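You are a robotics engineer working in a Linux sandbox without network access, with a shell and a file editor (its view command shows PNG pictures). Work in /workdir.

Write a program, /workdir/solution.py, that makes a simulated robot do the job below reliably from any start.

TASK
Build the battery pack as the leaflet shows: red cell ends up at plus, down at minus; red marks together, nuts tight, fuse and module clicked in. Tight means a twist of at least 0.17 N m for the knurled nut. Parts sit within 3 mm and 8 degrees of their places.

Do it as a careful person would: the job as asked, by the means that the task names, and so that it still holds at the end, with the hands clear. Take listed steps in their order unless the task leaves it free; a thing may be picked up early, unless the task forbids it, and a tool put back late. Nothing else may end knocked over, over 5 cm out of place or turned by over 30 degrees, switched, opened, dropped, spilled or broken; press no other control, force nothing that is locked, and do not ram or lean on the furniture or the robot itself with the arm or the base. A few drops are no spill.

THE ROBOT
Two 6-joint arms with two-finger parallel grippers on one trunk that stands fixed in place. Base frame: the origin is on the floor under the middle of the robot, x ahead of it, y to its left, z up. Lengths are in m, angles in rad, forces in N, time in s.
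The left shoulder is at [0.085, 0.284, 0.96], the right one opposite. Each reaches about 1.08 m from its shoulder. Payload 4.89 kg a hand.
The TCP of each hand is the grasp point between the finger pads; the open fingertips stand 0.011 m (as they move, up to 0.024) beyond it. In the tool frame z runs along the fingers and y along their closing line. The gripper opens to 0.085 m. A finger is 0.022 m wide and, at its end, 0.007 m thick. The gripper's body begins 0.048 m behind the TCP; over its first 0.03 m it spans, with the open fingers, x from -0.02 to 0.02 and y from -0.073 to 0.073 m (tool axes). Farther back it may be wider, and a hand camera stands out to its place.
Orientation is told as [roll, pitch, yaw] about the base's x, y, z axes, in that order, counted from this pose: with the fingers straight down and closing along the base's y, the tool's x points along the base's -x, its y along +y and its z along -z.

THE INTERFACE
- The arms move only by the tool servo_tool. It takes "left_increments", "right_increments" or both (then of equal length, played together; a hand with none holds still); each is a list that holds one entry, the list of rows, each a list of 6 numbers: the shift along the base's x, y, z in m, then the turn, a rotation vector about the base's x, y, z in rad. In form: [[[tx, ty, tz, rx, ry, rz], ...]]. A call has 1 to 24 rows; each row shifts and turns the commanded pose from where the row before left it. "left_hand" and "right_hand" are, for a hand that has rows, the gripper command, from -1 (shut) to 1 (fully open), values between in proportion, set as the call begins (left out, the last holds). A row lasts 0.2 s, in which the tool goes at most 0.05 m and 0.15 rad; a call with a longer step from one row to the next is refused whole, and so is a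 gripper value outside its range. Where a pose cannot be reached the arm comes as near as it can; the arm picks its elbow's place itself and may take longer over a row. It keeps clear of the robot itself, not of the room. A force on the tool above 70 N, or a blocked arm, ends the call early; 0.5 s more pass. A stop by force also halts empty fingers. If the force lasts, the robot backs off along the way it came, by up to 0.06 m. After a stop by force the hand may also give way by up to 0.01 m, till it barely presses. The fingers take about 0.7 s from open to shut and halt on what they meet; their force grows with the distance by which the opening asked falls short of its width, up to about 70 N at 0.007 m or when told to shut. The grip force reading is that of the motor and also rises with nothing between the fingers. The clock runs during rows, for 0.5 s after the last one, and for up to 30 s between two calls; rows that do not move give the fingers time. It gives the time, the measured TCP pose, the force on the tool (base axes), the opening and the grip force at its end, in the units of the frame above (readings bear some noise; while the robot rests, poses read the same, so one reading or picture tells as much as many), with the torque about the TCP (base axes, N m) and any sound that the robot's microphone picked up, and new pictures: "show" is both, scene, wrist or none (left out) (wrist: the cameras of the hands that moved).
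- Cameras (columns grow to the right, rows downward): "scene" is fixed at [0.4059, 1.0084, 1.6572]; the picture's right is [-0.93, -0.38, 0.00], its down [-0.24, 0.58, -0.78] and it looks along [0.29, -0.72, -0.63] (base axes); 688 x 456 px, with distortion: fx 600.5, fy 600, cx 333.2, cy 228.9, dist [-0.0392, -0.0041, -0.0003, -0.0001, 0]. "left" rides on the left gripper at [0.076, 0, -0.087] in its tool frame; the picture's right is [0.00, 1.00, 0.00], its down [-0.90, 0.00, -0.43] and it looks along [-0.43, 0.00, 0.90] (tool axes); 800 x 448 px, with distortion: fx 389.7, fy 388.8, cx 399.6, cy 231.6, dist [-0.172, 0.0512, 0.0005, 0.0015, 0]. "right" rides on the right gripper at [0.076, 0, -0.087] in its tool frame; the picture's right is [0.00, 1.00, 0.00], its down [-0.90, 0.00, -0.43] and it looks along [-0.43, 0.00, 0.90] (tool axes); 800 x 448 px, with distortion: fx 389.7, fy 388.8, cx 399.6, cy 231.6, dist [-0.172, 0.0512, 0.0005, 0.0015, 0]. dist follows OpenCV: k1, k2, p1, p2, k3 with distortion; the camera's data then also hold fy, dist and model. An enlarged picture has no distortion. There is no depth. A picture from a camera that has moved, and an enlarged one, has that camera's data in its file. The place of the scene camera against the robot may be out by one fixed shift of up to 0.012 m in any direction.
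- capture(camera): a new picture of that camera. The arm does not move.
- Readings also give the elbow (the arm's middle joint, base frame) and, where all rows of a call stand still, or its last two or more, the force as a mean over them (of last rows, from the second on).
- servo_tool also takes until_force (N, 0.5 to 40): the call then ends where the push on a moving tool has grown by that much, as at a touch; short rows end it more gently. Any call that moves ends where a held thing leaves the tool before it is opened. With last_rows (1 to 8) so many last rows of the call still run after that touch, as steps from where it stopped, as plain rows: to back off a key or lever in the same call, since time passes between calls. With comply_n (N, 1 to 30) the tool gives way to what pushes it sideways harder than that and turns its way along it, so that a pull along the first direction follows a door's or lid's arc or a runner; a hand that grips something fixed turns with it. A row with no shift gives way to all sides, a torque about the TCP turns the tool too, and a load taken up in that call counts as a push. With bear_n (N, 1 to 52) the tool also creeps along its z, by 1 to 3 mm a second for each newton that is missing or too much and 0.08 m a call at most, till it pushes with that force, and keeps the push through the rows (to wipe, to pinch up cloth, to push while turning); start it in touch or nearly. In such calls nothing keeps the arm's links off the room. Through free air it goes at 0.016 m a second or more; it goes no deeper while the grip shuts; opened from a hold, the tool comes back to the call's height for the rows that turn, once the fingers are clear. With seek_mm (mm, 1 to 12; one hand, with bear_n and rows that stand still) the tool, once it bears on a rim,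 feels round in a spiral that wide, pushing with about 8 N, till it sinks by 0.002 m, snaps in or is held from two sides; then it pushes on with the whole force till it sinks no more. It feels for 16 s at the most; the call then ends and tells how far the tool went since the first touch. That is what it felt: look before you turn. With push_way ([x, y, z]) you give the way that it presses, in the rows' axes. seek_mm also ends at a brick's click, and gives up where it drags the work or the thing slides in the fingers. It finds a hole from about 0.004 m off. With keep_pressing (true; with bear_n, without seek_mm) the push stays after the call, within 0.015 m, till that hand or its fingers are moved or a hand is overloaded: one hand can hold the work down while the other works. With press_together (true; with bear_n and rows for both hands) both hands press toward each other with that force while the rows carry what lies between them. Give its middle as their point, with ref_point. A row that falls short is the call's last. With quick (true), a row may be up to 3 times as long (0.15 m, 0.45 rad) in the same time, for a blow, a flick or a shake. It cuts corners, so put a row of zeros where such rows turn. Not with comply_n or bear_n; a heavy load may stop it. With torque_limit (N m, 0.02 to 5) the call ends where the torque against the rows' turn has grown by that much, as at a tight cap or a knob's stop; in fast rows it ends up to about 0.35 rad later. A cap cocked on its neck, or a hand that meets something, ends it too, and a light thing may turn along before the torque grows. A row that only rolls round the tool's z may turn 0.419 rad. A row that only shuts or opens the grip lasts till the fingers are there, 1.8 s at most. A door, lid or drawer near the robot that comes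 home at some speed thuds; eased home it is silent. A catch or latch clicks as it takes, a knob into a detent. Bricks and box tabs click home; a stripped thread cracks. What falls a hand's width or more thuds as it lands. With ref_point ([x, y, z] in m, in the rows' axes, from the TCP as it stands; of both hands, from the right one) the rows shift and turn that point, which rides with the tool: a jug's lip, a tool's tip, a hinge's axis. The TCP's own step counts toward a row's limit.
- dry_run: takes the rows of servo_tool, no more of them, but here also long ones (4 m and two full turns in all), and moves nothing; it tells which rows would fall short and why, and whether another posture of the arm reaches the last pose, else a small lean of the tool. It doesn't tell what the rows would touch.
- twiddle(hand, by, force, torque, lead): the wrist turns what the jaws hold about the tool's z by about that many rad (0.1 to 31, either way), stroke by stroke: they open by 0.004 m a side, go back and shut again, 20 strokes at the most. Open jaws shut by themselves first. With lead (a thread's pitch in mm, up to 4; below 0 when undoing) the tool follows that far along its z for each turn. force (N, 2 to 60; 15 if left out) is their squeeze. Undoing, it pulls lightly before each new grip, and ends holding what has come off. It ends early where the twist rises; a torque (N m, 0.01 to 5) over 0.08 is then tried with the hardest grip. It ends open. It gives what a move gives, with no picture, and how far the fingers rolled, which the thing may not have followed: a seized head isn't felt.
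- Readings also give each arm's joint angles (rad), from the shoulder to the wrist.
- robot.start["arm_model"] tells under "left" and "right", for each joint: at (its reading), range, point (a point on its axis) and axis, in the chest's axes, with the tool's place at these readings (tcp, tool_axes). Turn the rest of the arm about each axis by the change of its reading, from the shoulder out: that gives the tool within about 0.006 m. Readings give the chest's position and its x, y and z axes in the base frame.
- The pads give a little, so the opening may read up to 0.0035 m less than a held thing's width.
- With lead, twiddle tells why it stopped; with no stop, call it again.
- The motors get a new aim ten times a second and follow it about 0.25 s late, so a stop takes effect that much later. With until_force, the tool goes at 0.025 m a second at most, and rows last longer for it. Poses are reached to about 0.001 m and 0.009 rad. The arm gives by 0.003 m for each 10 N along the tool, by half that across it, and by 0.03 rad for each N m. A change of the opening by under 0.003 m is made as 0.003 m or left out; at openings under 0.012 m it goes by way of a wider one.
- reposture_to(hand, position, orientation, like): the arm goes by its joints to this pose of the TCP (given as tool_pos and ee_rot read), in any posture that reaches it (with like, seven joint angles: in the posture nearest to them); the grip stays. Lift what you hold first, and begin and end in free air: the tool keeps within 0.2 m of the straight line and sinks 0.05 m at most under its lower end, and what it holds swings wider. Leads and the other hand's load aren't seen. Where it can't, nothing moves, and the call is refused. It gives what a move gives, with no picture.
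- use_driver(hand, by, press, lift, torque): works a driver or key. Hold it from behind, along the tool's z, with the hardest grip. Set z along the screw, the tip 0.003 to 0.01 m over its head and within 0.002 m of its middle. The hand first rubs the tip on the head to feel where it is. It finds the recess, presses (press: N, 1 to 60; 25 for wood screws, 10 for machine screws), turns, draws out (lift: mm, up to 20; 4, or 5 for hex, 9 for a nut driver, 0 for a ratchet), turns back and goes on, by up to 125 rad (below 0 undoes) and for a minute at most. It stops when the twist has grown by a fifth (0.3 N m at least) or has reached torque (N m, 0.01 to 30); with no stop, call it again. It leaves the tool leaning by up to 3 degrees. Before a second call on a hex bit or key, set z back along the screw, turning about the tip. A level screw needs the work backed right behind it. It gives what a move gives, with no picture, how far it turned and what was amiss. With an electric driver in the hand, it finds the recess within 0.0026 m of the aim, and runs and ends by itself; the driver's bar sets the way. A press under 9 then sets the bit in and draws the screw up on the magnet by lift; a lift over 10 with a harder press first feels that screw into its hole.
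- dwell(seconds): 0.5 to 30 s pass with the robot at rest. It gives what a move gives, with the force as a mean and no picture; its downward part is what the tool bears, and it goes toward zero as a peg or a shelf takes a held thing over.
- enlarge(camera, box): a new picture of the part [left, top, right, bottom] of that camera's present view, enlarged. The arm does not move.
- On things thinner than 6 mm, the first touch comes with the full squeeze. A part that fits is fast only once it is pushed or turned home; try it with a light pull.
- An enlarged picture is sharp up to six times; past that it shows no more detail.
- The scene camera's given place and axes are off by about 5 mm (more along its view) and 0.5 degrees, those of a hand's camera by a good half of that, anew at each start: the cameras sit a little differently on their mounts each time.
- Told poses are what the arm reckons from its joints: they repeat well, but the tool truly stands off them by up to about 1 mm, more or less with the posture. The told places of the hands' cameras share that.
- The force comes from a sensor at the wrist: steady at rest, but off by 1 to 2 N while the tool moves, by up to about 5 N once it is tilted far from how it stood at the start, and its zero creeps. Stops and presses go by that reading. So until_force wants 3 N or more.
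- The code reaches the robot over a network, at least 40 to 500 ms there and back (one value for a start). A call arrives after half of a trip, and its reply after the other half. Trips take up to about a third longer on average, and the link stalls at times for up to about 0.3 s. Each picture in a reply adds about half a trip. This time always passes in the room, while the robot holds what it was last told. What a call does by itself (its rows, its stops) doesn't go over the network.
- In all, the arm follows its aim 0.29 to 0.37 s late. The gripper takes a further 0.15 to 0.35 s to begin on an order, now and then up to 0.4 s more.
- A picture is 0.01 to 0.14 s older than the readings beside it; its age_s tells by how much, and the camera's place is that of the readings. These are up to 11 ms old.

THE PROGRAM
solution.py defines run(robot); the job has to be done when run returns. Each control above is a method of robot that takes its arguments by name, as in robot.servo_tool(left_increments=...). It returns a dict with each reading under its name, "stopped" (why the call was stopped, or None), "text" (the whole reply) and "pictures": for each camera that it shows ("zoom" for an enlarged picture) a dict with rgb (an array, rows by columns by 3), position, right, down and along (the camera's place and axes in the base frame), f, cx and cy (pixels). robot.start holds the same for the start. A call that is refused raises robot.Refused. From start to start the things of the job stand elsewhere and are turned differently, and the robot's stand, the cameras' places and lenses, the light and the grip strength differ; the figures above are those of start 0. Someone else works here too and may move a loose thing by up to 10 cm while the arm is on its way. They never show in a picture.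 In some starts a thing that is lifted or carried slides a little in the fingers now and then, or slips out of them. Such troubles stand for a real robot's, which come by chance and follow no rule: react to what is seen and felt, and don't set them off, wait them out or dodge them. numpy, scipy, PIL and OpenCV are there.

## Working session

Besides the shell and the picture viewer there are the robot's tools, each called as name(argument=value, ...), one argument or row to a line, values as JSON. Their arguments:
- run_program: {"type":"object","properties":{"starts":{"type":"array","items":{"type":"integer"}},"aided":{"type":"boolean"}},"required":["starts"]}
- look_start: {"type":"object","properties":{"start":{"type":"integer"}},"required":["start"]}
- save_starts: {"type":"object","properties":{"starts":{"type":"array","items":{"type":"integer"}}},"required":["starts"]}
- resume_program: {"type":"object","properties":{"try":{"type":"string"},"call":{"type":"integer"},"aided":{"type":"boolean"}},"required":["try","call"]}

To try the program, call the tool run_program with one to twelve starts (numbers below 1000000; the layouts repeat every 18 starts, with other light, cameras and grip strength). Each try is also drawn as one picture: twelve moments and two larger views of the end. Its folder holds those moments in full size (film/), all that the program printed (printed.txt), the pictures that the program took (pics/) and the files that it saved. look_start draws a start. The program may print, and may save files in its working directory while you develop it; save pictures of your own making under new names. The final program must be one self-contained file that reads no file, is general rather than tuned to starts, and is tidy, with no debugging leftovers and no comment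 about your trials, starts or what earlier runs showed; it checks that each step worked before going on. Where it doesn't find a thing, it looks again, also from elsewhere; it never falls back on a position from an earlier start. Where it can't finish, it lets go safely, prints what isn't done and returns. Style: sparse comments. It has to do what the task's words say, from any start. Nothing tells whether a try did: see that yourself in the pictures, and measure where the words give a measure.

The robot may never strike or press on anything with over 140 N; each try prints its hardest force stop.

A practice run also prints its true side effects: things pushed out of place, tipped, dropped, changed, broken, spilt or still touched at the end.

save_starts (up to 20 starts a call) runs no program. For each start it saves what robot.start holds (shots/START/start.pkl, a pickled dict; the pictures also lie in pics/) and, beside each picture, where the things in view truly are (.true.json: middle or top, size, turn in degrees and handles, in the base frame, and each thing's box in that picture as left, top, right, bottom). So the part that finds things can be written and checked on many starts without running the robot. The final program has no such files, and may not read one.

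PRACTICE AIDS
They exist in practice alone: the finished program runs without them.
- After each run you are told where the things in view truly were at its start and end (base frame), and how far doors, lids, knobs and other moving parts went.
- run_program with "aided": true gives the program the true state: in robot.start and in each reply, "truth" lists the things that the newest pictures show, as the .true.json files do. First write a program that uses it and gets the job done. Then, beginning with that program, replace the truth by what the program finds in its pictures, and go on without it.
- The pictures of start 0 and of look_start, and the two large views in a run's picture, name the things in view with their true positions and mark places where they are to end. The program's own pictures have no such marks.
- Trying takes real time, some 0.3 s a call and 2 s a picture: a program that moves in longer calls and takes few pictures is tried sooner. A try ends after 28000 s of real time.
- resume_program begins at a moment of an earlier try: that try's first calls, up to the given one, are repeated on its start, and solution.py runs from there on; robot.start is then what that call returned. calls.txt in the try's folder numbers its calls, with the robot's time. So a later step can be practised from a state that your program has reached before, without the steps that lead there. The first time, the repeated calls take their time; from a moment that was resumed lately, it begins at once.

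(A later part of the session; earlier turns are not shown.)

```bash
cd /workdir && cat src/60_job.py
```

```text
# ---------------------------------------------------------------- handling

Seat = namedtuple('Seat', 'label part pose rims short')
SQUEEZE, STROKES, ATTEMPTS = 8, 9, 10
SEATED, NUT_GRIP, OVER_PLATE = 2.2 * MM, 1.2 * MM, 16 * MM
NUT_TORQUE, PLUG_FORCE = 0.25, 50
LANDMARKS = {HOLDER: [HOLDER], SPACER: [HOLDER, CELL, SPACER], PLATE: [PLATE]}


def seats(plus_columns):
    """The leaflet's steps. rims: the heights over its seat at which a part must find its way in. short: how early it may be let go."""
    def seat(label, part, x, y, z, rims, short, over=np.eye(4)):
        return Seat(label, part, shift(x * MM, y * MM, z * MM) @ over, np.array(rims) * MM, short * MM)

    cells = [seat(f'cell at x {x}, y {y}', CELL, x, y, 11, [24], 4, np.eye(4) if y in plus_columns else FLIPPED)
             for y in COLUMNS[::-1] for x in ROWS]
    return (cells + [seat(f'sleeve at y {y}', SLEEVE, 0, y, 13, [60], 40) for y in STUDS] + [seat('spacer', SPACER, 0, 0, 26, [34, 20], 15)]
            + [seat(f'guard at x {x}', GUARD, x, 0, 11, [24], 16) for x in SLOTS] + [seat('contact plate', PLATE, 0, 0, 46, [14], 0)]
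            + [seat(f'nut at y {y}', NUT, 0, y, 57, [9], 9) for y in STUDS]
            + [seat('fuse', FUSE, 0, 21, 66, [12], 7), seat('module', MODULE, 0, -19, 66, [12], 7)])


class Job(Bench):
    clicked = visited = False

    def endings(self, planner, seat):
        """The grabs that suit the seat. A nut is tipped a little where no upright hand reaches its stud."""
        goal = self.pack @ seat.pose
        if seat.part is not NUT:
            def blind(grab):
                return (goal @ grab.twin @ grab.hold.pose @ grab.arm.mount)[2, 2] > -0.45

            return {key: grab._replace(cost=grab.cost + BLIND_COST * blind(grab)) for key, grab in planner.grabs(goal, None, (3, 2), seat.short).items()}
        outward = min((goal[:3, 3] - arm.base for arm in self.arms), key=np.linalg.norm)
        for tilt in (0, 3, 4.5, 6):
            tip = turn(unit(np.cross(outward, Z)), tilt)
            grabs = {key: grab._replace(twin=tip @ grab.twin) for key, grab in planner.grabs(goal @ tip, HOLDS[NUT][:2], (3, 2), seat.short).items()
                     if grab.arm.solve(raised(goal @ tip @ grab.twin @ grab.hold.pose, HOVER))[1] < 2}
            if grabs:
                break
        return grabs

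    def choose(self, seat, things):
        """Of these loose parts the one that is easiest to bring to the seat, and the first leg of its way."""
        options = []
        for thing in things:
            thing.pose = raised(squared_up(thing.part, thing.pose), max(level_at(self.pack, thing.pose[:3, 3]) - thing.bottom, 0))
        for relaying, spare in ((False, False), (True, False), (True, True)):
            for thing in things:
                planner = Planner(seat.part, self.arms, self.pack, self.terrain(thing))
                short = max(seat.short * (distance(thing.pose, self.pack @ seat.pose) < 0.015), 1.2 * MM)
                start = planner.grabs(thing.as_gripped, HOLDS[seat.part] + SPARE_HOLDS[seat.part] * spare, (7, 3.5, 2)[:2 + spare], short)
                end = self.endings(planner, seat) if start else {}
                leg = planner.relay(start, end, thing.pose[:3, 3]) if relaying and end else planner.link(start, end, None)
                if leg:
                    options.append((leg, thing, planner))
            if any(relaying or option[0].cost < BLIND_COST for option in options):
                return min(options, key=lambda option: option[0].cost)

    def lift_for(self, tool, cloud, least, without):
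        return max(self.terrain(without).rise(apply(tool, cloud), WIDE) + HEADROOM, least)

    def close_on(self, arm, thing, hold):
        arm.set_opening(hold.width - SQUEEZE)
        note('closed', arm.opening, arm.read('grasp_force'), arm.read('force'))
        if not hold.width - 4.5 < arm.opening < hold.width + 2:
            raise Trouble(f'the fingers missed the {thing.part.name}')
        arm.held, arm.hold, arm.grasp = thing, hold, inverse(arm.pose) @ thing.pose
        arm.grasp = shift(y=(inverse(hold.pose) - arm.grasp)[1, 3]) @ arm.grasp

    def reach_for(self, thing, grab):
        """Brings the open fingers round a part; down to the ground for a lying guard."""
        arm, hold = grab.arm, grab.hold
        thing.pose = thing.pose @ grab.twin
        lift = self.lift_for(thing.as_gripped @ hold.pose, hand_cloud(OPEN, round(hold.width)), HOVER, thing)
        self.go(arm, raised(thing.as_gripped @ hold.pose, lift))
        if not self.confirm(thing, arm.look()):
            raise Trouble(f'the {thing.part.name} is not where it was')
        tool = raised(thing.as_gripped @ hold.pose, grab.short)
        arm.line(raised(tool, lift - grab.short), 0.01, grab.opening)
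        if arm.feel(raised(tool, -9 * MM * thing.flat)):
            note('touched', between(tool, arm.pose) / MM, arm.read('force'))
            if between(tool, arm.pose)[2] > 4 * MM:
                raise Trouble(f'the fingers met something on the way to the {thing.part.name}')
            arm.line(raised(arm.pose, 1.5 * MM))
            note('eased', between(tool, arm.pose) / MM, arm.read('force'))

    def pick(self, thing, grab):
        arm, hold = grab.arm, copy.copy(grab.hold)
        self.reach_for(thing, grab)
        if thing.flat:
            hold.width = np.ptp(apply(thing.pose, GUARD.cloud) @ arm.pose[:3, 1]) / MM
        self.close_on(arm, thing, hold)
        arm.line(raised(arm.pose, self.lift_for(arm.pose, arm.cloud(), 0.02, thing)), 0.02)
        if thing.flat:
            self.regard(arm, arm.look(), cant=12)
            if abs(arm.grasp[1, 0]) > 0.25:
                raise Trouble('the guard hangs askew in the fingers')

    def regard(self, arm, view, others=(), cant=1.5):
        """Measures how the held part sits in the fingers, where it may have slid."""
        part, tool = arm.held.part, arm.pose
        if part is GUARD and abs(arm.grasp[1, 0]) > 0.9:
            pose, quality = edge_on(tool, arm.grasp, view)
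        else:
            pose, quality = in_fingers(part, tool, arm.grasp, view, others, cant)
        note('  regard', quality, between(arm.grasp, inverse(tool) @ pose) / MM)
        if quality < 0.25:
            raise Trouble(f'the {part.name} is not in the fingers as it was')
        arm.grasp = inverse(tool) @ pose

    def hand_over(self, giver, taker, meeting):
        a, b, thing = giver.arm, taker.arm, giver.arm.held
        terrain = self.terrain()
        if distance(a.pose, b.pose) > 0.2 and b.side * (b.pose - meeting.pose)[1, 3] < 0.22:
            self.park(b)
        a.travel(a.route(meeting.pose @ inverse(a.grasp), terrain, b))
        thing.pose = a.pose @ a.grasp @ meeting.twin
        b.travel(b.route(thing.pose @ taker.hold.pose @ shift(z=-0.06), terrain, a))
        others = [(finger_pieces(a.opening * MM), a.pose)]
        thing.pose, quality = fit(thing.part.pieces, thing.pose, [b.look()], (3, 3, 3, 3, 3, 3), 5 * MM, others=others)
        note('handover', round(quality, 2), between(a.pose @ a.grasp @ meeting.twin, thing.pose) / MM)
        if quality < 0.25:
            raise Trouble(f'the {thing.part.name} is not in the fingers as it was')
        tool = thing.pose @ taker.hold.pose
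        b.line(tool @ shift(z=-0.06), 0.01, taker.hold.width + 2 * PASSING_GAP)
        if b.feel(tool) and distance(b.pose, tool) > 3 * MM:
            raise Trouble('the hands met')
        self.close_on(b, thing, taker.hold)
        a.held = None
        a.set_opening(giver.hold.width + 2 * PASSING_GAP)
        a.line(a.pose @ shift(z=-0.08))

    def landmark(self, pack):
        """What the pack is located by: the holder, or the parts that cover it. Gives its pieces, its place and the other parts."""
        stack = [(HOLDER, np.eye(4)), *self.built]
        top, place = [entry for entry in stack if entry[0] in LANDMARKS][-1]
        pieces = [piece.moved(inverse(place) @ pose) for part, pose in stack if part in LANDMARKS[top] for piece in part.pieces]
        return pieces, place, [(part.pieces, pack @ pose) for part, pose in stack if part not in LANDMARKS[top]]

    def locate_pack(self, view, pack, others=()):
        """Where the pack is as this picture has it."""
        pieces, place, built = self.landmark(pack)
        others = [*others, *built]
        pose, quality = track(pieces, pack @ place, [view], (2, 2, 0.7, 0.1, 0.1, 0.3), others=others)
        note('pack', round(quality, 2), between(self.pack @ place, pose) / MM)
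        count = quality * len(outline(pieces, pose, view, others)[0])
        return pose @ inverse(place) if quality > 0.55 and count > 50 or quality > 0.4 and count > 200 else pack

    def check_board(self, view):
        """The board slides easily, and takes the pack and the loose parts along."""
        pieces, place, _ = self.landmark(self.pack)
        pose = slid_to(pieces, self.pack @ place, view)
        note('board', between(self.pack @ place, pose) / MM)
        if distance(self.pack @ place, pose) > 4 * MM:
            self.pack = levelled(pose @ inverse(place))
            raise Trouble('the board has slid')

    def regard_aside(self, arm, pack):
        """A hand's own camera cannot tell a slide along its line of sight, so the other hand measures how the part hangs over the pack."""
        view, part, held = self.side_view(arm), arm.held.part, arm.pose @ arm.grasp
        if view:
            view.pose = pack @ inverse(self.locate_pack(view, pack, [(part.pieces, held)])) @ view.pose
            pose, quality = between_pads(part.pieces[:1] if part is GUARD else part.pieces, held, arm.pose[:3, :3], view, self.fixed())
            note('  aside', quality, between(held, pose) / MM)
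            if quality > 0.4:
                arm.grasp = inverse(arm.pose) @ pose

    def take_aim(self, grab, seat, pack):
        """Measures the held part and the pack in one picture. Gives the pack's pose."""
        arm, view = grab.arm, grab.arm.look()
        self.regard(arm, view, self.fixed())
        if seat.part is NUT:
            square = inverse(grab.hold.pose)
            if angle(arm.grasp[:3, 2], square[:3, 2]) > 6:
                raise Trouble('the nut sits askew in the fingers')
            arm.grasp = shift(*(arm.grasp - square)[:3, 3]) @ square
        return self.locate_pack(view, pack, [(seat.part.pieces, arm.pose @ arm.grasp)])

    def align(self, grab, seat):
        """Brings the held part just over its seat; a guard comes down wide of the spacer. Gives the tool's pose with the part home."""
        def home():
            return pack @ seat.pose @ grab.twin @ inverse(arm.grasp)

        arm, pack, low = grab.arm, self.pack, seat.rims[0] + 4 * MM
        wide = shift(*pack[:3, 0] * np.sign(seat.pose[0, 3]) * 2.5 * MM * (seat.part is GUARD))
        lift = self.lift_for(home(), np.vstack([arm.cloud(), hand_cloud(OPEN, round(grab.hold.width))]), HOVER, arm.held)
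        self.go(arm, raised(home(), lift))
        pack = self.take_aim(grab, seat, pack)
        if seat.part is GUARD:
            self.regard_aside(arm, pack)
        arm.settle(raised(wide @ home(), lift))
        if arm.feel(raised(wide @ home(), low)):
            raise Trouble(f'the {seat.part.name} met something on its way down')
        pack = self.take_aim(grab, seat, pack)
        if seat.part in PLUGS:
            self.regard_aside(arm, pack)
        arm.settle(raised(home(), low))
        note('aligned', between(arm.pose, raised(home(), low)) / MM)
        return home()

    def sink(self, arm, home, seat, depth):
        """Lowers the held part till it is this far from home, feeling for the way in wherever it bears on a rim."""
        past_rims = seat.rims[-1] - 5 * MM
        for _ in range(3):
            arm.feel(raised(arm.aim, depth - between(home, arm.pose)[2] - 3.5 * MM * (not depth)), 10, step=0.004)
            note('sunk', depth / MM, between(home, arm.pose) / MM, arm.read('force'), arm.read('torque') * 10)
            height = before = between(home, arm.pose)[2]
            if height > depth + 2.5 * MM:
                height = between(home, arm.push(10, comply_n=2)[0])[2]
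            if height > max(before - 2 * MM, depth + 2.5 * MM, past_rims):
                height = between(home, arm.push(8, seek_mm=3)[0])[2]
                note('seek', between(home, arm.pose) / MM)
            if height < max(depth + 2.5 * MM, min(depth + 6 * MM, past_rims)):
                return
            if height > before - 2 * MM:
                break
        raise Trouble(f'the {arm.held.part.name} does not go in')

    def release(self, arm, opening):
        thing = arm.held
        thing.pose, arm.held = arm.pose @ arm.grasp, None
        arm.set_opening(opening)
        arm.line(raised(arm.pose, self.lift_for(arm.pose, hand_cloud(OPEN, round(opening)), 0.04, None)), 0.02)

    def sighting(self, seat, view):
        """The pose of the part on or over its seat, in the pack's frame; None if the picture does not show it there."""
        part, views = seat.part, [view]
        pack = self.locate_pack(view, self.pack, [(part.pieces, self.pack @ seat.pose)])
        others = [(HOLDER.pieces, pack)] + [(built.pieces, pack @ pose) for built, pose in self.built]
        offsets = np.arange(-1.2 * MM, seat.rims[0] + 3 * MM, 0.4 * MM)[:, None] * Z
        pose = scan(part.pieces, pack @ seat.pose, views, offsets, others)[1]
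        guesses = [pose, pose @ FLIPPED] if part is CELL else [pose]
        fits = [fit(part.pieces, guess, views, (0.5, 0.5, 3, 2, 2, 1), 1.5 * MM, others=others) for guess in guesses]
        worth, pose = max(((likeness(part, *entry, views, others), entry[0]) for entry in fits), key=lambda entry: entry[0])
        note('seated', round(worth, 2), between(pack @ seat.pose, pose) / MM)
        return inverse(pack) @ pose if worth > (0.35 if part.probes else 0.25) else None

    def inspect(self, seat):
        """Like sighting, from other sides."""
        looming = Thing(seat.part, raised(self.pack @ seat.pose, seat.rims[0]))
        self.loose.append(looming)
        try:
            for view in self.close_ups(apply(self.pack, seat.pose[:3, 3]) + 0.02 * Z, 0.09, 4, looming):
                self.check_board(view)
                if (pose := self.sighting(seat, view)) is not None:
                    return pose
        finally:
            self.loose.remove(looming)

    def press(self, seat, force):
        """Presses a part down with the shut fingertips. Gives how far above its seat it stays."""
        top = apply(self.pack, np.r_[seat.pose[:2, 3], apply(seat.pose, seat.part.cloud)[:, 2].max()])
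        stands = []
        for arm, yaw, lean in itertools.product(self.arms, range(0, 360, 90), (0, 8, -8, 16, -16)):
            tool = pointing(top, yaw, lean) @ shift(-8 * MM * np.sign(lean), 0, -fingertip(0))
            stands.append((arm.solve(raised(tool, HOVER))[1] + abs(lean) / 8 + 5 * distance(arm.pose, tool)
                           + np.linalg.norm(between(arm.pose, tool)[3:]) / 10, arm, tool))
        _, arm, tool = min(stands, key=lambda stand: stand[0])
        self.go(arm, raised(tool, HOVER))
        arm.set_opening(0)
        arm.feel(raised(tool, -3 * MM), 5)
        note('press touch', between(tool, arm.pose) / MM, arm.read('force'))
        loaded, _ = arm.push(force, 2 + force // 5, comply_n=2)
        note('pressed', between(tool, loaded) / MM)
        arm.line(raised(tool, HOVER), 0.02)
        return between(tool, loaded)[2]

    def start_thread(self, arm):
        """Presses the held nut onto its stud and gives it a first turn about its own axis."""
        arm.feel(raised(arm.aim, -6 * MM), 4, step=0.003)
        arm.line(raised(arm.pose, -1.5 * MM))
        arm.held = None
        arm.roll(1, None, 8, shift(*arm.grasp[:2, 3]), torque_limit=0.1)
        note('first stroke', arm.grasp[:3, 3] / MM, arm.read('force'), arm.read('torque') * 1000, arm.opening)

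    def draw_tight(self, arm, width, idle):
        """Turns the gripped nut on in small steps. True once the wrist feels the full twist."""
        for _ in range(30):
            twist = arm.read('torque')[2] - idle
            note('  twist', twist * 1000, arm.roll_left(arm.pose, 1), arm.opening, arm.read('grasp_force'), arm.read('force'))
            if twist > NUT_TORQUE or arm.roll_left(arm.aim, 1) < 3:
                return twist > NUT_TORQUE and arm.opening > width - 2
            arm.play([arm.aim, arm.aim @ turn(Z, 6 if twist < NUT_TORQUE / 2 else 3)], width - SQUEEZE)
        return False

    def regrip(self, arm, grip, opening):
        """Brings the open fingers round the nut for a new stroke. They roll back above the parts that stand beside it."""
        height = between(grip, arm.aim)[2]
        arm.set_opening(opening)
        arm.line(raised(arm.aim, max(OVER_PLATE - height, 0)))
        arm.roll(-1)
        arm.settle(raised(grip, max(OVER_PLATE, height)))
        if arm.feel(grip):
            raise Trouble('the fingers met something on the way to the nut')
        note('again', between(grip, arm.pose)[:3] / MM, arm.read('force'), arm.read('torque') * 1000)

    def screw_down(self, arm, grip, hold, fresh):
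        """Turns the nut till it is tight. One that never bites and comes off at a light pull lies on its wrong face."""
        width = hold.width
        for stroke in range(STROKES):
            self.regrip(arm, grip, width + 5)
            idle = arm.read('torque')[2]
            squeeze, step = (3, 23) if fresh and stroke < 5 else (4, 8)
            met = arm.roll(1, width - squeeze, step, torque_limit=0.1)
            note('stroke', between(grip, arm.pose)[:3] / MM, arm.read('force'), arm.read('torque') * 1000, idle * 1000, arm.opening, arm.read('grasp_force'), arm.roll_left(arm.pose, 1), met)
            if arm.opening < width - 2:
                self.visited = fresh
                raise Trouble('the nut is not on its stud')
            if met and self.draw_tight(arm, width, idle):
                arm.set_opening(width + 5)
                note('released', (arm.read('torque')[2] - idle) * 1000)
                return arm.line(raised(arm.pose, HOVER), 0.02)
        hold = mirrored(hold)
        nut = Thing(NUT, raised(arm.pose @ inverse(hold.pose), -NUT_GRIP))
        self.close_on(arm, nut, hold)
        if arm.feel(raised(arm.pose, 0.025), 5, step=0.002):
            arm.held = None
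            raise Trouble('the nut does not come tight')
        self.loose.append(nut)
        raise Trouble('the nut does not bite and is to be turned over')

    def wound_back(self, grab, seat):
        """The same grab on a nut, with the wrist rolled back for a full stroke."""
        wound = turn(Z, -grab.arm.roll_left(self.pack @ seat.pose @ grab.twin @ grab.hold.pose, -1))
        return grab._replace(twin=grab.twin @ grab.hold.pose @ wound @ inverse(grab.hold.pose))

    def retighten(self, seat):
        grabs = self.endings(Planner(NUT, self.arms, self.pack, Terrain(self.pack, self.fixed())), seat)
        if not grabs:
            raise Trouble('the nut is out of reach')
        grab = self.wound_back(min(grabs.values(), key=lambda grab: grab.cost), seat)
        arm, place = grab.arm, raised(seat.pose, NUT_GRIP) @ grab.twin @ grab.hold.pose
        self.go(arm, raised(self.pack @ place, HOVER - NUT_GRIP))
        grip = self.locate_pack(arm.look(), self.pack) @ place
        self.screw_down(arm, grip, grab.hold, False)

    def install(self, grab, seat):
        arm, thing, width = grab.arm, grab.arm.held, grab.hold.width
        if seat.part is NUT:
            grab = self.wound_back(grab, seat)
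        self.visited = True
        home = self.align(grab, seat)
        if seat.part is NUT:
            self.sink(arm, home, seat, 5.3 * MM)
            grip = raised(home @ arm.grasp @ grab.hold.pose, NUT_GRIP)
            self.start_thread(arm)
            self.screw_down(arm, grip, grab.hold, True)
        elif seat.part in PLUGS:
            self.sink(arm, home, seat, 7.5 * MM)
            loaded, heard = arm.push(PLUG_FORCE, 12, comply_n=3)
            note('plugged', between(home, loaded) / MM, heard)
            if between(home, loaded)[2] > 5 * MM and not heard:
                raise Trouble(f'the {seat.part.name} does not go in')
            self.clicked = bool(heard)
            self.release(arm, width + 4)
        else:
            self.sink(arm, home, seat, grab.short)
            self.release(arm, grab.opening)
        self.loose.remove(thing)
        return arm

    def set_down(self, grab, goal):
        arm, thing = grab.arm, grab.arm.held
        tool = goal @ grab.twin @ inverse(arm.grasp)
        lift = self.lift_for(tool, np.vstack([arm.cloud(), hand_cloud(OPEN, round(grab.hold.width))]), HOVER, thing)
        self.go(arm, raised(tool, lift))
        self.regard(arm, arm.look())
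        tool = goal @ grab.twin @ inverse(arm.grasp)
        arm.line(raised(tool, lift))
        arm.feel(raised(tool, -3 * MM))
        note('set down', between(tool, arm.pose) / MM)
        if between(tool, arm.pose)[2] > 7.5 * MM:
            raise Trouble(f'the {thing.part.name} met something on its way down')
        self.release(arm, grab.opening)
        if not self.confirm(thing, arm.look()):
            raise Trouble(f'the {thing.part.name} did not stay where it was put')

    def push_clear(self, things):
        """Pushes one of these parts to where the fingers have room for it."""
        shoves = [(shove, thing) for thing in things if (shove := Planner(thing.part, self.arms, self.pack, self.terrain(thing)).shove(thing))]
        if not shoves:
            raise Trouble(f'the {things[0].part.name} lies where no hand can take it')
        (_, arm, bearing, start, end), thing = min(shoves, key=lambda entry: entry[0].cost)
        note('shove', show(thing.pose), arm.name, show(start), show(end))
        self.go(arm, raised(start, self.lift_for(start, hand_cloud(OPEN, 0), HOVER, None)))
        arm.set_opening(0)
        touched = arm.feel(raised(start, -5 * MM))
        height = (between(start, arm.pose)[2] + 1.5 * MM) * touched
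        if height > 3.5 * MM:
            arm.mishaps[bearing] += 1
            raise Trouble(f'the fingers met something on the way to the {thing.part.name}')
        arm.line(raised(start, height))
        arm.mishaps[bearing] += arm.feel(raised(end, height), 6)
        note('shoved', between(end, arm.pose) / MM, arm.read('force'))
        arm.line(shift(*3 * MM * unit(between(end, start)[:3])) @ arm.pose)
        arm.line(raised(arm.pose, self.lift_for(arm.pose, hand_cloud(OPEN, 0), HOVER, None)), 0.02)

    def bring(self, seat, things):
        """Takes one of these parts to the seat, setting it down on the way if need be. Gives the arm that did so."""
        for _ in range(8):
            if not things:
                raise Trouble(f'no {seat.part.name} was found')
            choice = self.choose(seat, things)
            if choice is None:
                self.push_clear(things)
                self.survey(lost=seat.part)
                things = self.lying(seat.part)
                continue
            leg, thing, planner = choice
            note('plan', seat.label, show(thing.pose), round(leg.cost, 2), [(g.arm.name, g.hold.lean, g.opening, round(g.short / MM, 1)) for g in leg.grabs],
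                 leg.goal is not None and show(leg.goal))
            try:
                self.pick(thing, leg.grabs[0])
                for giver, taker in zip(leg.grabs, leg.grabs[1:]):
                    if giver.arm is not taker.arm:
                        self.hand_over(giver, taker, planner.meeting(giver, taker))
                if leg.goal is None:
                    return self.install(leg.grabs[-1], seat)
                self.set_down(leg.grabs[-1], leg.goal)
            except Trouble:
                for arm in self.arms:
                    arm.mishaps.update({grab.hold for grab in leg.grabs if grab.arm is arm})
                raise
            things = [thing]
        raise Trouble(f'the {seat.part.name} cannot be turned the right way')

    def back_off(self, arm):
        if distance(arm.pose, self.other(arm).pose) < 0.07 and arm.held is None:
            arm.line(arm.pose @ shift(z=-0.08))
        elif (lift := self.lift_for(arm.pose, arm.cloud(), 0, None)) > 0:
            arm.line(raised(arm.pose, max(lift, 0.02)), 0.01)

    def put_aside(self, arm):
        """Sets what the hand holds on an open stretch of the mat."""
        terrain, other = self.terrain(), self.other(arm)
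        self.park(other)
        for _, tool in sorted(Planner(arm.held.part, [arm], self.pack, terrain).unloadings(arm), key=lambda way: way[0])[:20]:
            over = raised(tool, self.lift_for(tool, arm.cloud(), 0.03, None))
            poses = arm.route(over, terrain, other) if np.isfinite(arm.solve(over)[1]) else None
            if poses is not None:
                arm.travel(poses)
                arm.feel(raised(tool, -0.015))
                return self.release(arm, arm.hold.width + 14)
        raise Trouble(f'there is no room for the {arm.held.part.name}')

    def let_go(self):
        """Empties both hands safely, wherever they were stopped."""
        for arm in self.arms:
            if arm.held and (arm.opening < max(arm.hold.width - 4.5, 1) or arm.held is self.other(arm).held):
                arm.held = None
        for arm in sorted(self.arms, key=lambda arm: arm.held is not None):
            if arm.held is None and arm.opening < OPEN - 3:
                arm.set_opening(arm.opening + 6)
            self.back_off(arm)
            if arm.held:
                self.put_aside(arm)

    def is_home(self, seat, pose):
        """Whether the part seen at this pose sits as it should, after a press if it stands high or cannot be judged by eye."""
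        if pose[2, 2] * seat.pose[2, 2] < 0:
            return False
        height = pose[2, 3] - seat.pose[2, 3]
        unsure = seat.part is GUARD or seat.part in PLUGS and not self.clicked
        if seat.part not in PLAIN and (unsure or height > SEATED):
            height = self.press(seat, PLUG_FORCE if seat.part in PLUGS else 12)
        return height < SEATED

    def attempt(self, seat, again):
        strays = []
        if again:
            self.let_go()
            self.surveyed = self.clicked = False
            pose = self.inspect(seat) if self.visited else None
            if pose is not None and seat.part is NUT:
                self.retighten(seat)
                pose = self.inspect(seat)
            if pose is not None and self.is_home(seat, pose):
                return
            strays = [] if pose is None else [Thing(seat.part, self.pack @ pose)]
        if not self.surveyed:
            self.survey(strays, seat.part if again else None)
        arm = self.bring(seat, strays or self.lying(seat.part))
        pose = self.sighting(seat, arm.look())
        if pose is None:
            pose = self.inspect(seat)
        if pose is None or not self.is_home(seat, pose):
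            raise Trouble(f'the {seat.part.name} does not sit in its place')

    def achieve(self, seat):
        self.visited = False
        for arm in self.arms:
            arm.mishaps.clear()
        persist(f'putting in the {seat.label}', ATTEMPTS, lambda again: self.attempt(seat, again))
        self.built.append((seat.part, seat.pose))

    def prepare(self):
        for arm in self.arms:
            if arm.opening < OPEN - 3:
                arm.set_opening(OPEN)
        self.find_holder()
        for arm in self.arms:
            self.calibrate(arm)

    def withdraw(self):
        self.let_go()
        for arm in self.arms:
            self.park(arm)


def persist(label, attempts, step):
    for count in range(attempts):
        try:
            return step(count > 0)
        except Trouble as trouble:
            print(f'While {label}: {trouble}.')
    raise Trouble(f'Gave up {label}.')


def run(robot):
    job = Job(robot)
    try:
        try:
            persist('finding the holder', 3, lambda again: job.prepare())
            for seat in seats(job.plus_columns):
                job.achieve(seat)
        finally:
            persist('clearing the hands', 3, lambda again: job.withdraw())
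    except Trouble as trouble:
        print(trouble)
    undone = [seat.label for seat in seats(job.plus_columns)[len(job.built):]]
    print('Not done: ' + '; '.join(undone) + '.' if undone else 'The battery pack is built.')
```

```bash
cd /workdir && cat src/38_reach.py src/45_plan.py
```

```text
# ---------------------------------------------------------------- reach and clearance

UPPER_ARM, FOREARM, WRIST_SIDE, WRIST_DROP, HAND_LENGTH = 0.425, 0.392, 0.134, 0.1, 0.242
JOINT_RANGE = np.array([[-2.967, -1.658, 0.035, -1.152, -2.967, -3.054], [2.967, 1.955, 2.862, 4.765, 2.967, 3.054]])
LINK_RADIUS, ROLL_END, NEAR_FOREARM = 0.058, 2.8, 0.85
BALL = np.array([unit(np.array(way, float)) for way in itertools.product((-1, 0, 1), repeat=3) if any(way)])


def pointing(position, yaw=0, lean=0):
    return shift(*position) @ turn(Z, yaw) @ turn(Y, 180 - lean)


def dot(a, b):
    return (a * b).sum(-1)


class Linkage:
    """The kinematics of one arm, elbow up. Takes stacks of poses and of joint angles."""

    def __init__(self, name):
        self.name = name
        self.side = 1 if name == 'left' else -1
        self.bias = np.zeros(3)

    @property
    def base(self):
        return np.array([0.06, 0.42 * self.side, 0.96]) + self.bias

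    @staticmethod
    def plane(swing):
        cos, sin = np.cos(swing), np.sin(swing)
        return np.stack([cos, sin, 0 * cos], -1), np.stack([-sin, cos, 0 * cos], -1)

    def solve(self, poses):
        """The joint angles, and a cost that grows toward the arm's limits and is infinite beyond them."""
        way = poses[..., :3, 2]
        wrist = poses[..., :3, 3] - HAND_LENGTH * way - self.base
        swing = np.arctan2(wrist[..., 1], wrist[..., 0])
        swing = swing + self.side * np.arcsin(WRIST_SIDE / np.maximum(np.hypot(wrist[..., 0], wrist[..., 1]), WRIST_SIDE))
        ahead, aside = self.plane(swing)
        bend = np.arcsin(np.clip(self.side * dot(way, aside), -1, 1))
        pitch = np.arctan2(-dot(way, ahead), -way[..., 2])
        link = np.cos(pitch)[..., None] * ahead - np.sin(pitch)[..., None] * Z
        end = wrist - WRIST_DROP * link
        span = np.linalg.norm(np.stack([dot(end, ahead), end[..., 2]]), axis=0)
        elbow = np.arccos(np.clip((span ** 2 - UPPER_ARM ** 2 - FOREARM ** 2) / (2 * UPPER_ARM * FOREARM), -1, 1))
        shoulder = np.arctan2(dot(end, ahead), end[..., 2]) - np.arctan2(FOREARM * np.sin(elbow), UPPER_ARM + FOREARM * np.cos(elbow))
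        roll = np.arctan2(self.side * dot(np.cross(link, poses[..., :3, 0]), way), -dot(link, poses[..., :3, 0]))
        joints = np.stack([-self.side * swing, shoulder, elbow, shoulder + elbow - pitch, bend + np.pi / 2, roll], -1)
        slack = UPPER_ARM + FOREARM - span
        room = np.minimum(joints - JOINT_RANGE[0], JOINT_RANGE[1] - joints)[..., [0, 1, 3, 4, 5]].min(-1)
        good = (slack > 0.003) & (room > 0.06) & (np.abs(bend) < 1.3)
        cost = 0.008 / np.maximum(slack, 1e-3) + 0.04 / np.maximum(room, 1e-3) + 0.02 * roll ** 2 + 40 * np.maximum(bend - NEAR_FOREARM, 0)
        return joints, np.where(good, cost, np.inf)

    def chain(self, joints):
        """The tool's pose, and the middles of balls that cover the forearm and the wrist."""
        swing, shoulder, elbow, wrist, bend, roll = np.moveaxis(joints[..., None], -2, 0)
        ahead, aside = self.plane(-self.side * swing[..., 0])
        pitch = shoulder + elbow - wrist
        start = self.base + UPPER_ARM * (np.sin(shoulder) * ahead + np.cos(shoulder) * Z)
        end = start + FOREARM * (np.sin(shoulder + elbow) * ahead + np.cos(shoulder + elbow) * Z)
        link = np.cos(pitch) * ahead - np.sin(pitch) * Z
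        way = -np.sin(bend) * (np.sin(pitch) * ahead + np.cos(pitch) * Z) - self.side * np.cos(bend) * aside
        corner = end - self.side * WRIST_SIDE * aside
        hub = corner + WRIST_DROP * link
        x = -np.cos(roll) * link + self.side * np.sin(roll) * np.cross(way, link)
        poses = np.tile(np.eye(4), (*joints.shape[:-1], 1, 1))
        poses[..., :3, :] = np.stack([x, np.cross(way, x), way, hub + HAND_LENGTH * way], -1)
        balls = [end + share * (start - end) for share in (0, 0.25, 0.5)] + [(end + corner) / 2, corner, hub, hub + 0.05 * way]
        return poses, np.stack(balls, -2)

    def within_reach(self, pose):
        for _ in range(60):
            if self.solve(pose)[1] < 1:
                break
            pose = shift(*0.006 * unit((self.base - pose[:3, 3]) * [1, 1, 0])) @ pose
        return pose


def skin(balls):
    return (balls[..., None, :] + LINK_RADIUS * BALL).reshape(-1, 3)


ROOM = [box((BENCH[0][0], 400), (-800, 800), (-60, TABLE)), box(*BOARD, (TABLE, MAT)), box((BENCH[0][1], 400), (-800, 800), (TABLE, 300)),
        box((BENCH[0][0], 400), (640, 800), (TABLE, 300)), box((BENCH[0][0], 400), (-800, -700), (TABLE, 300))]
UNSEEN = [box(*BENCH, (TABLE, 60))]
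TIGHT, ROOMY, WIDE = 1, 3, 14


class Terrain:
    """The heights of everything on the bench, on a millimetre grid, widened by a margin."""

    def __init__(self, pack, things):
        self.corner = pack[:2, 3] - (0.35, 0.75)
        heights = np.full((700, 1500), pack[2, 3] - 0.1, np.float32)
        solids = [apply(pose, piece.points) for pieces, pose in [(ROOM, pack), *things] for piece in pieces if piece.planes is not None]
        for points in sorted(solids, key=lambda points: points[:, 2].max()):
            spots = np.rint((points[:, :2] - self.corner)[:, ::-1] / MM * 16).astype(np.int32)
            cv2.fillConvexPoly(heights, cv2.convexHull(spots), float(points[:, 2].max()), shift=4)
        self.maps = {margin: cv2.dilate(heights, cv2.getStructuringElement(cv2.MORPH_ELLIPSE, (2 * margin + 1,) * 2))
                     for margin in (TIGHT, ROOMY, WIDE)}

    def height(self, points, margin):
        spots = np.clip(((points[..., :2] - self.corner) / MM + 0.5).astype(int), 0, (699, 1499))
        return self.maps[margin][spots[..., 0], spots[..., 1]]

    def rise(self, points, margin):
        """How far the points must go up to be clear; below zero, how far they may come down."""
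        return float((self.height(points, margin) - points[:, 2]).max())


# ---------------------------------------------------------------- planning

Grab = namedtuple('Grab', 'cost arm hold twin opening short')
Meeting = namedtuple('Meeting', 'pose twin')
Leg = namedtuple('Leg', 'cost grabs goal')
Shove = namedtuple('Shove', 'cost arm bearing start end')
HOVER, HEADROOM = 0.055, 0.014
MISHAP_COST, HANDOVER_COST, RELAY_COST, BLIND_COST = 1.5, 4.0, 8.0, 14.0
PASSING_GAP = 8


def squared_up(part, pose):
    """For a round part, the like pose whose y axis is level."""
    if not part.round:
        return pose
    axis = pose[:3, 2]
    if abs(axis[2]) > 0.999:
        return frame(pose[:3, 3], X, Z * np.sign(axis[2]))
    return frame(pose[:3, 3], np.cross(np.cross(Z, axis), axis), axis)


class Planner:
    """Chooses hands and holds that take one kind of part from one pose to another."""

    def __init__(self, part, arms, pack, terrain):
        self.part, self.arms, self.pack, self.terrain = part, arms, pack, terrain
        self.meetings = {}

    def clearance(self, tool, hold, gaps, short):
        """(cost, opening, height lost) of the best way to fit the fingers in here."""
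        ways = []
        for rank, gap in enumerate(gaps):
            opening = min(round(hold.width + 2 * gap), OPEN)
            points = apply(tool, hand_cloud(opening, round(hold.width)))
            for margin, cost in ((ROOMY, 0), (TIGHT, 1.2)):
                lost = self.terrain.rise(points, margin) + 0.6 * MM
                if lost <= short:
                    ways.append((cost + 0.6 * rank + max(lost, 0) * 60, opening, max(lost, 0)))
            if ways and min(ways)[0] < 0.6:
                break
        return min(ways, default=None)

    def grabs(self, pose, holds=None, gaps=(7, 3.5), short=0.0):
        """The best way to apply each hold with each hand to the part at this pose."""
        found = {}
        twins = np.array(self.part.twins)
        lift = max(HOVER, self.terrain.rise(apply(pose, self.part.cloud), WIDE) + HEADROOM)
        for hold in holds or HOLDS[self.part]:
            tools = pose @ twins @ hold.pose
            downward = (tools[:, 2, 2] < -0.42) & (np.abs(tools[:, 2, 1]) < 0.3)
            if not downward.any():
                continue
            fits = functools.cache(lambda k: self.clearance(tools[k], hold, gaps, short))
            for arm in self.arms:
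                joints, strain = arm.solve(tools)
                costs = np.where(downward, np.maximum(strain, arm.solve(raised(tools, lift))[1]), np.inf)
                costs += (1 + tools[:, 2, 2]) + 4 * np.abs(tools[:, 2, 1]) + hold.cost / 2 + MISHAP_COST * max(arm.mishaps[hold] - 1, 0)
                best = np.inf
                for k in np.argsort(costs):
                    if costs[k] >= best:
                        break
                    if fits(k) and costs[k] + fits(k)[0] < best and self.terrain.rise(skin(arm.chain(joints[k])[1]), WIDE) < -0.01:
                        clear = self.terrain.rise(apply(tools[k], hand_cloud(OPEN, round(hold.width))), WIDE) + HEADROOM
                        if clear < lift or np.isfinite(arm.solve(raised(tools[k], clear))[1]):
                            best = costs[k] + fits(k)[0]
                            found[arm, hold] = Grab(best, arm, hold, twins[k], *fits(k)[1:])
        return found

    def meeting(self, giver, taker):
        """Where the part is best passed between two grabs, the hands coming from above and from their own sides."""
        key = giver.arm, giver.hold, taker.hold
        if key not in self.meetings:
            self.meetings[key] = None
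            best = 0
            for twin in self.part.twins[::6 if self.part.round else 1]:
                tools = giver.hold.pose, twin @ taker.hold.pose
                room = hands_apart(tools, [round(grab.hold.width + 2 * PASSING_GAP) for grab in (giver, taker)])
                ways = tools[0][:3, 2], tools[1][:3, 2]
                if room <= best or not 80 < angle(*ways) < 140:
                    continue
                lie = frame(np.zeros(3), Y, -Z) @ inverse(frame(np.zeros(3), giver.arm.side * (ways[1] - ways[0]), ways[0] + ways[1]))
                for height, (x, y) in itertools.product((0.115, 0.15), ((-0.04, 0.1), (-0.09, 0.04), (-0.14, -0.05))):
                    pose = shift(*self.pack[:3, 3] + (x, y, height)) @ lie
                    if all(self.roomy(grab.arm, pose @ tool) for grab, tool in zip((giver, taker), tools)):
                        best, self.meetings[key] = room, Meeting(pose, twin)
                        break
        return self.meetings[key]

    def roomy(self, arm, tool):
        joints, strain = arm.solve(np.array([tool, tool @ shift(z=-0.08)]))
        points = np.vstack([apply(tool, hand_cloud(40, 40)), skin(arm.chain(joints[0])[1])])
        return strain.max() < 0.8 and self.terrain.rise(points, WIDE) < -HEADROOM

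    def link(self, start, end, goal):
        """The cheapest leg from the grabs at the start to those at the goal, by way of the other hand if need be."""
        legs = [Leg(start[key].cost + end[key].cost, (start[key], end[key]), goal) for key in start if key in end]
        passing = [Grab(0, arm, hold, np.eye(4), 0, 0) for arm in self.arms for hold in HOLDS[self.part] if hold.passing]
        for first, last in itertools.product(start.values(), end.values()) if passing else ():
            cost = first.cost + last.cost + HANDOVER_COST
            if first.arm is last.arm:
                legs += [Leg(cost + HANDOVER_COST / 2, (first, middle, last), goal) for middle in passing if middle.arm is not first.arm]
            elif first.hold.passing or last.hold.passing:
                legs.append(Leg(cost, (first, last), goal))
        for leg in sorted(legs, key=lambda leg: leg.cost):
            if all(a.arm is b.arm or self.meeting(a, b) for a, b in zip(leg.grabs, leg.grabs[1:])):
                return leg

    def free_spots(self, near, least, count):
        """The most open spots of the mat that have at least this much room."""
        spots = apply(self.pack, np.array(grid_of(range(-150, 180, 10), range(-350, 351, 10), [MAT])) * MM)
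        flat = np.abs(self.terrain.maps[TIGHT] - spots[0, 2]) < 2 * MM
        room = cv2.distanceTransform(flat.astype(np.uint8), cv2.DIST_L2, 5)[tuple(((spots[:, :2] - self.terrain.corner) / MM).astype(int).T)] * MM
        worth = np.where(room > least, np.minimum(room, min(self.part.radius, 0.06) + 0.03), -np.inf)
        worth -= 0.03 * np.linalg.norm(spots - near, axis=1) + 0.1 * np.maximum(spots[:, 0] - 0.75, 0)
        for _ in range(count):
            if np.isfinite(worth.max()):
                spot = spots[worth.argmax()]
                worth[np.linalg.norm(spots - spot, axis=1) < 0.07] = -np.inf
                yield spot

    def free_poses(self, near):
        """Ways to set the part down on open stretches of the mat."""
        for spot, lie in itertools.product(self.free_spots(near, min(self.part.radius, 0.06) + 0.004, 5), self.part.settings):
            for yaw in [0] if self.part.round and abs(lie[2, 2]) > 0.9 else range(0, 360, 30):
                pose = shift(*spot) @ turn(Z, yaw) @ lie
                if self.terrain.rise(apply(pose, self.part.cloud), ROOMY) < 2 * MM:
                    yield pose

    def unloadings(self, arm):
        """(cost, tool pose) of the ways to set down what this hand holds: as the part should lie, or else just as it hangs."""
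        held, cloud = arm.pose @ arm.grasp, arm.cloud()
        for pose in self.free_poses(held[:3, 3]):
            yield from ((grab.cost, pose @ grab.twin @ inverse(arm.grasp)) for grab in self.grabs(pose, [arm.hold]).values())
        for (rank, spot), yaw in itertools.product(enumerate(self.free_spots(held[:3, 3], 0.015, 14)), range(0, 360, 45)):
            tool = shift(*spot) @ turn(Z, yaw) @ shift(*-held[:3, 3]) @ arm.pose
            tool = raised(tool, self.terrain.rise(apply(tool, cloud), ROOMY))
            fall = apply(tool @ arm.grasp, self.part.cloud)[:, 2].min() - spot[2]
            strain = arm.solve(np.array([tool, raised(tool, HOVER)]))[1].max()
            if np.isfinite(strain):
                yield RELAY_COST + rank / 4 + 200 * fall + strain, tool

    def relay(self, start, end, near):
        """The first leg of the cheapest way that sets the part down once or twice."""
        holds = dict.fromkeys(HOLDS[self.part] + [grab.hold for grab in sorted(start.values(), key=lambda grab: grab.cost)[:6]])
        stops = [(pose, grabs) for pose in self.free_poses(near) if (grabs := self.grabs(pose, holds, (7,)))]
        into = [(leg, grabs) for pose, grabs in stops if (leg := self.link(start, grabs, pose))]
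        onward = [(leg.cost, grabs) for _, grabs in stops if (leg := self.link(grabs, end, None))]
        ways = [(first.cost + cost, first) for first, grabs in into for cost, others in onward if grabs is others]
        if not ways:
            ways = [(first.cost + grabs[key].cost + others[key].cost + cost + RELAY_COST, first)
                    for first, grabs in into for cost, others in onward for key in grabs if key in others]
        cost, first = min(ways, key=lambda way: way[0], default=(0, None))
        return first and first._replace(cost=cost + RELAY_COST)

    def pushers(self, cloud, bearing, length):
        """The ways to push these points that far along the ground with the shut fingertips."""
        way, middle = turn(Z, bearing)[:3, 0], cloud.mean(0)
        ground = self.terrain.height(middle, TIGHT)
        for yaw, lean in [*itertools.product(range(0, 360, 90), (0, 20, -20)), (0, 40)]:
            tool = pointing(middle, bearing + yaw, lean) @ shift(z=-fingertip(0))
            points = apply(tool, hand_cloud(0, 0))
            step = Z * (ground + 2.5 * MM - points[:, 2].min())
            low = points[points[:, 2] + step[2] < cloud[:, 2].max() + 2 * MM]
            step += way * ((cloud @ way).min() - (low @ way).max() - 3 * MM)
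            if all(self.terrain.rise(points + step + way * along, TIGHT) < -MM for along in np.linspace(0, length, 5)):
                start, end = shift(*step) @ tool, shift(*step + way * length) @ tool
                for arm in self.arms:
                    strain = arm.solve(np.array([start, end, raised(start, HOVER), raised(end, HOVER)]))[1].max()
                    if np.isfinite(strain):
                        yield Shove(strain + abs(lean) / 20 + (yaw % 180 > 0) / 2 + RELAY_COST * arm.mishaps[bearing], arm, bearing, start, end)

    def shove(self, thing):
        """The best way to push a part that no hold fits out of its tight spot."""
        cloud, pose = apply(thing.pose, self.part.cloud), thing.as_gripped
        core = cloud - (cloud - cloud.mean(0)) * (0.2, 0.2, 0)
        shoves = []
        for bearing, length in itertools.product(range(0, 360, 15), (0.02, 0.04, 0.07)):
            way = turn(Z, bearing)[:3, 0] * length
            if all(abs(self.terrain.rise(core + way * share, TIGHT)) < 4 * MM for share in np.linspace(0.1, 1, 10)):
                for shove in sorted(self.pushers(cloud, bearing, length), key=lambda shove: shove.cost)[:1]:
                    ends = [self.grabs(nudge(pose, np.r_[way, 0, 0, yaw]), None, (7,), 1.2 * MM) for yaw in (-0.5, 0, 0.5)]
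                    shoves.append(shove._replace(cost=shove.cost - 20 * length - 2 * sum(len(grabs) ** 0.5 for grabs in ends)))
        return min(shoves, key=lambda shove: shove.cost, default=None)


def hands_apart(tools, openings):
    """The room between the bodies of two hands; none if their fingers meet."""
    clouds = [hand_cloud(opening, opening - 2 * PASSING_GAP)[::2] for opening in openings]
    room = np.inf
    for mine, theirs in ((0, 1), (1, 0)):
        gaps = cKDTree(apply(tools[theirs], clouds[theirs])).query(apply(tools[mine], clouds[mine]), distance_upper_bound=0.06)[0]
        room = min(room, gaps[clouds[mine][:, 2] < -0.048].min(), 0.06) * (gaps.min() > 0.003)
    return room
```

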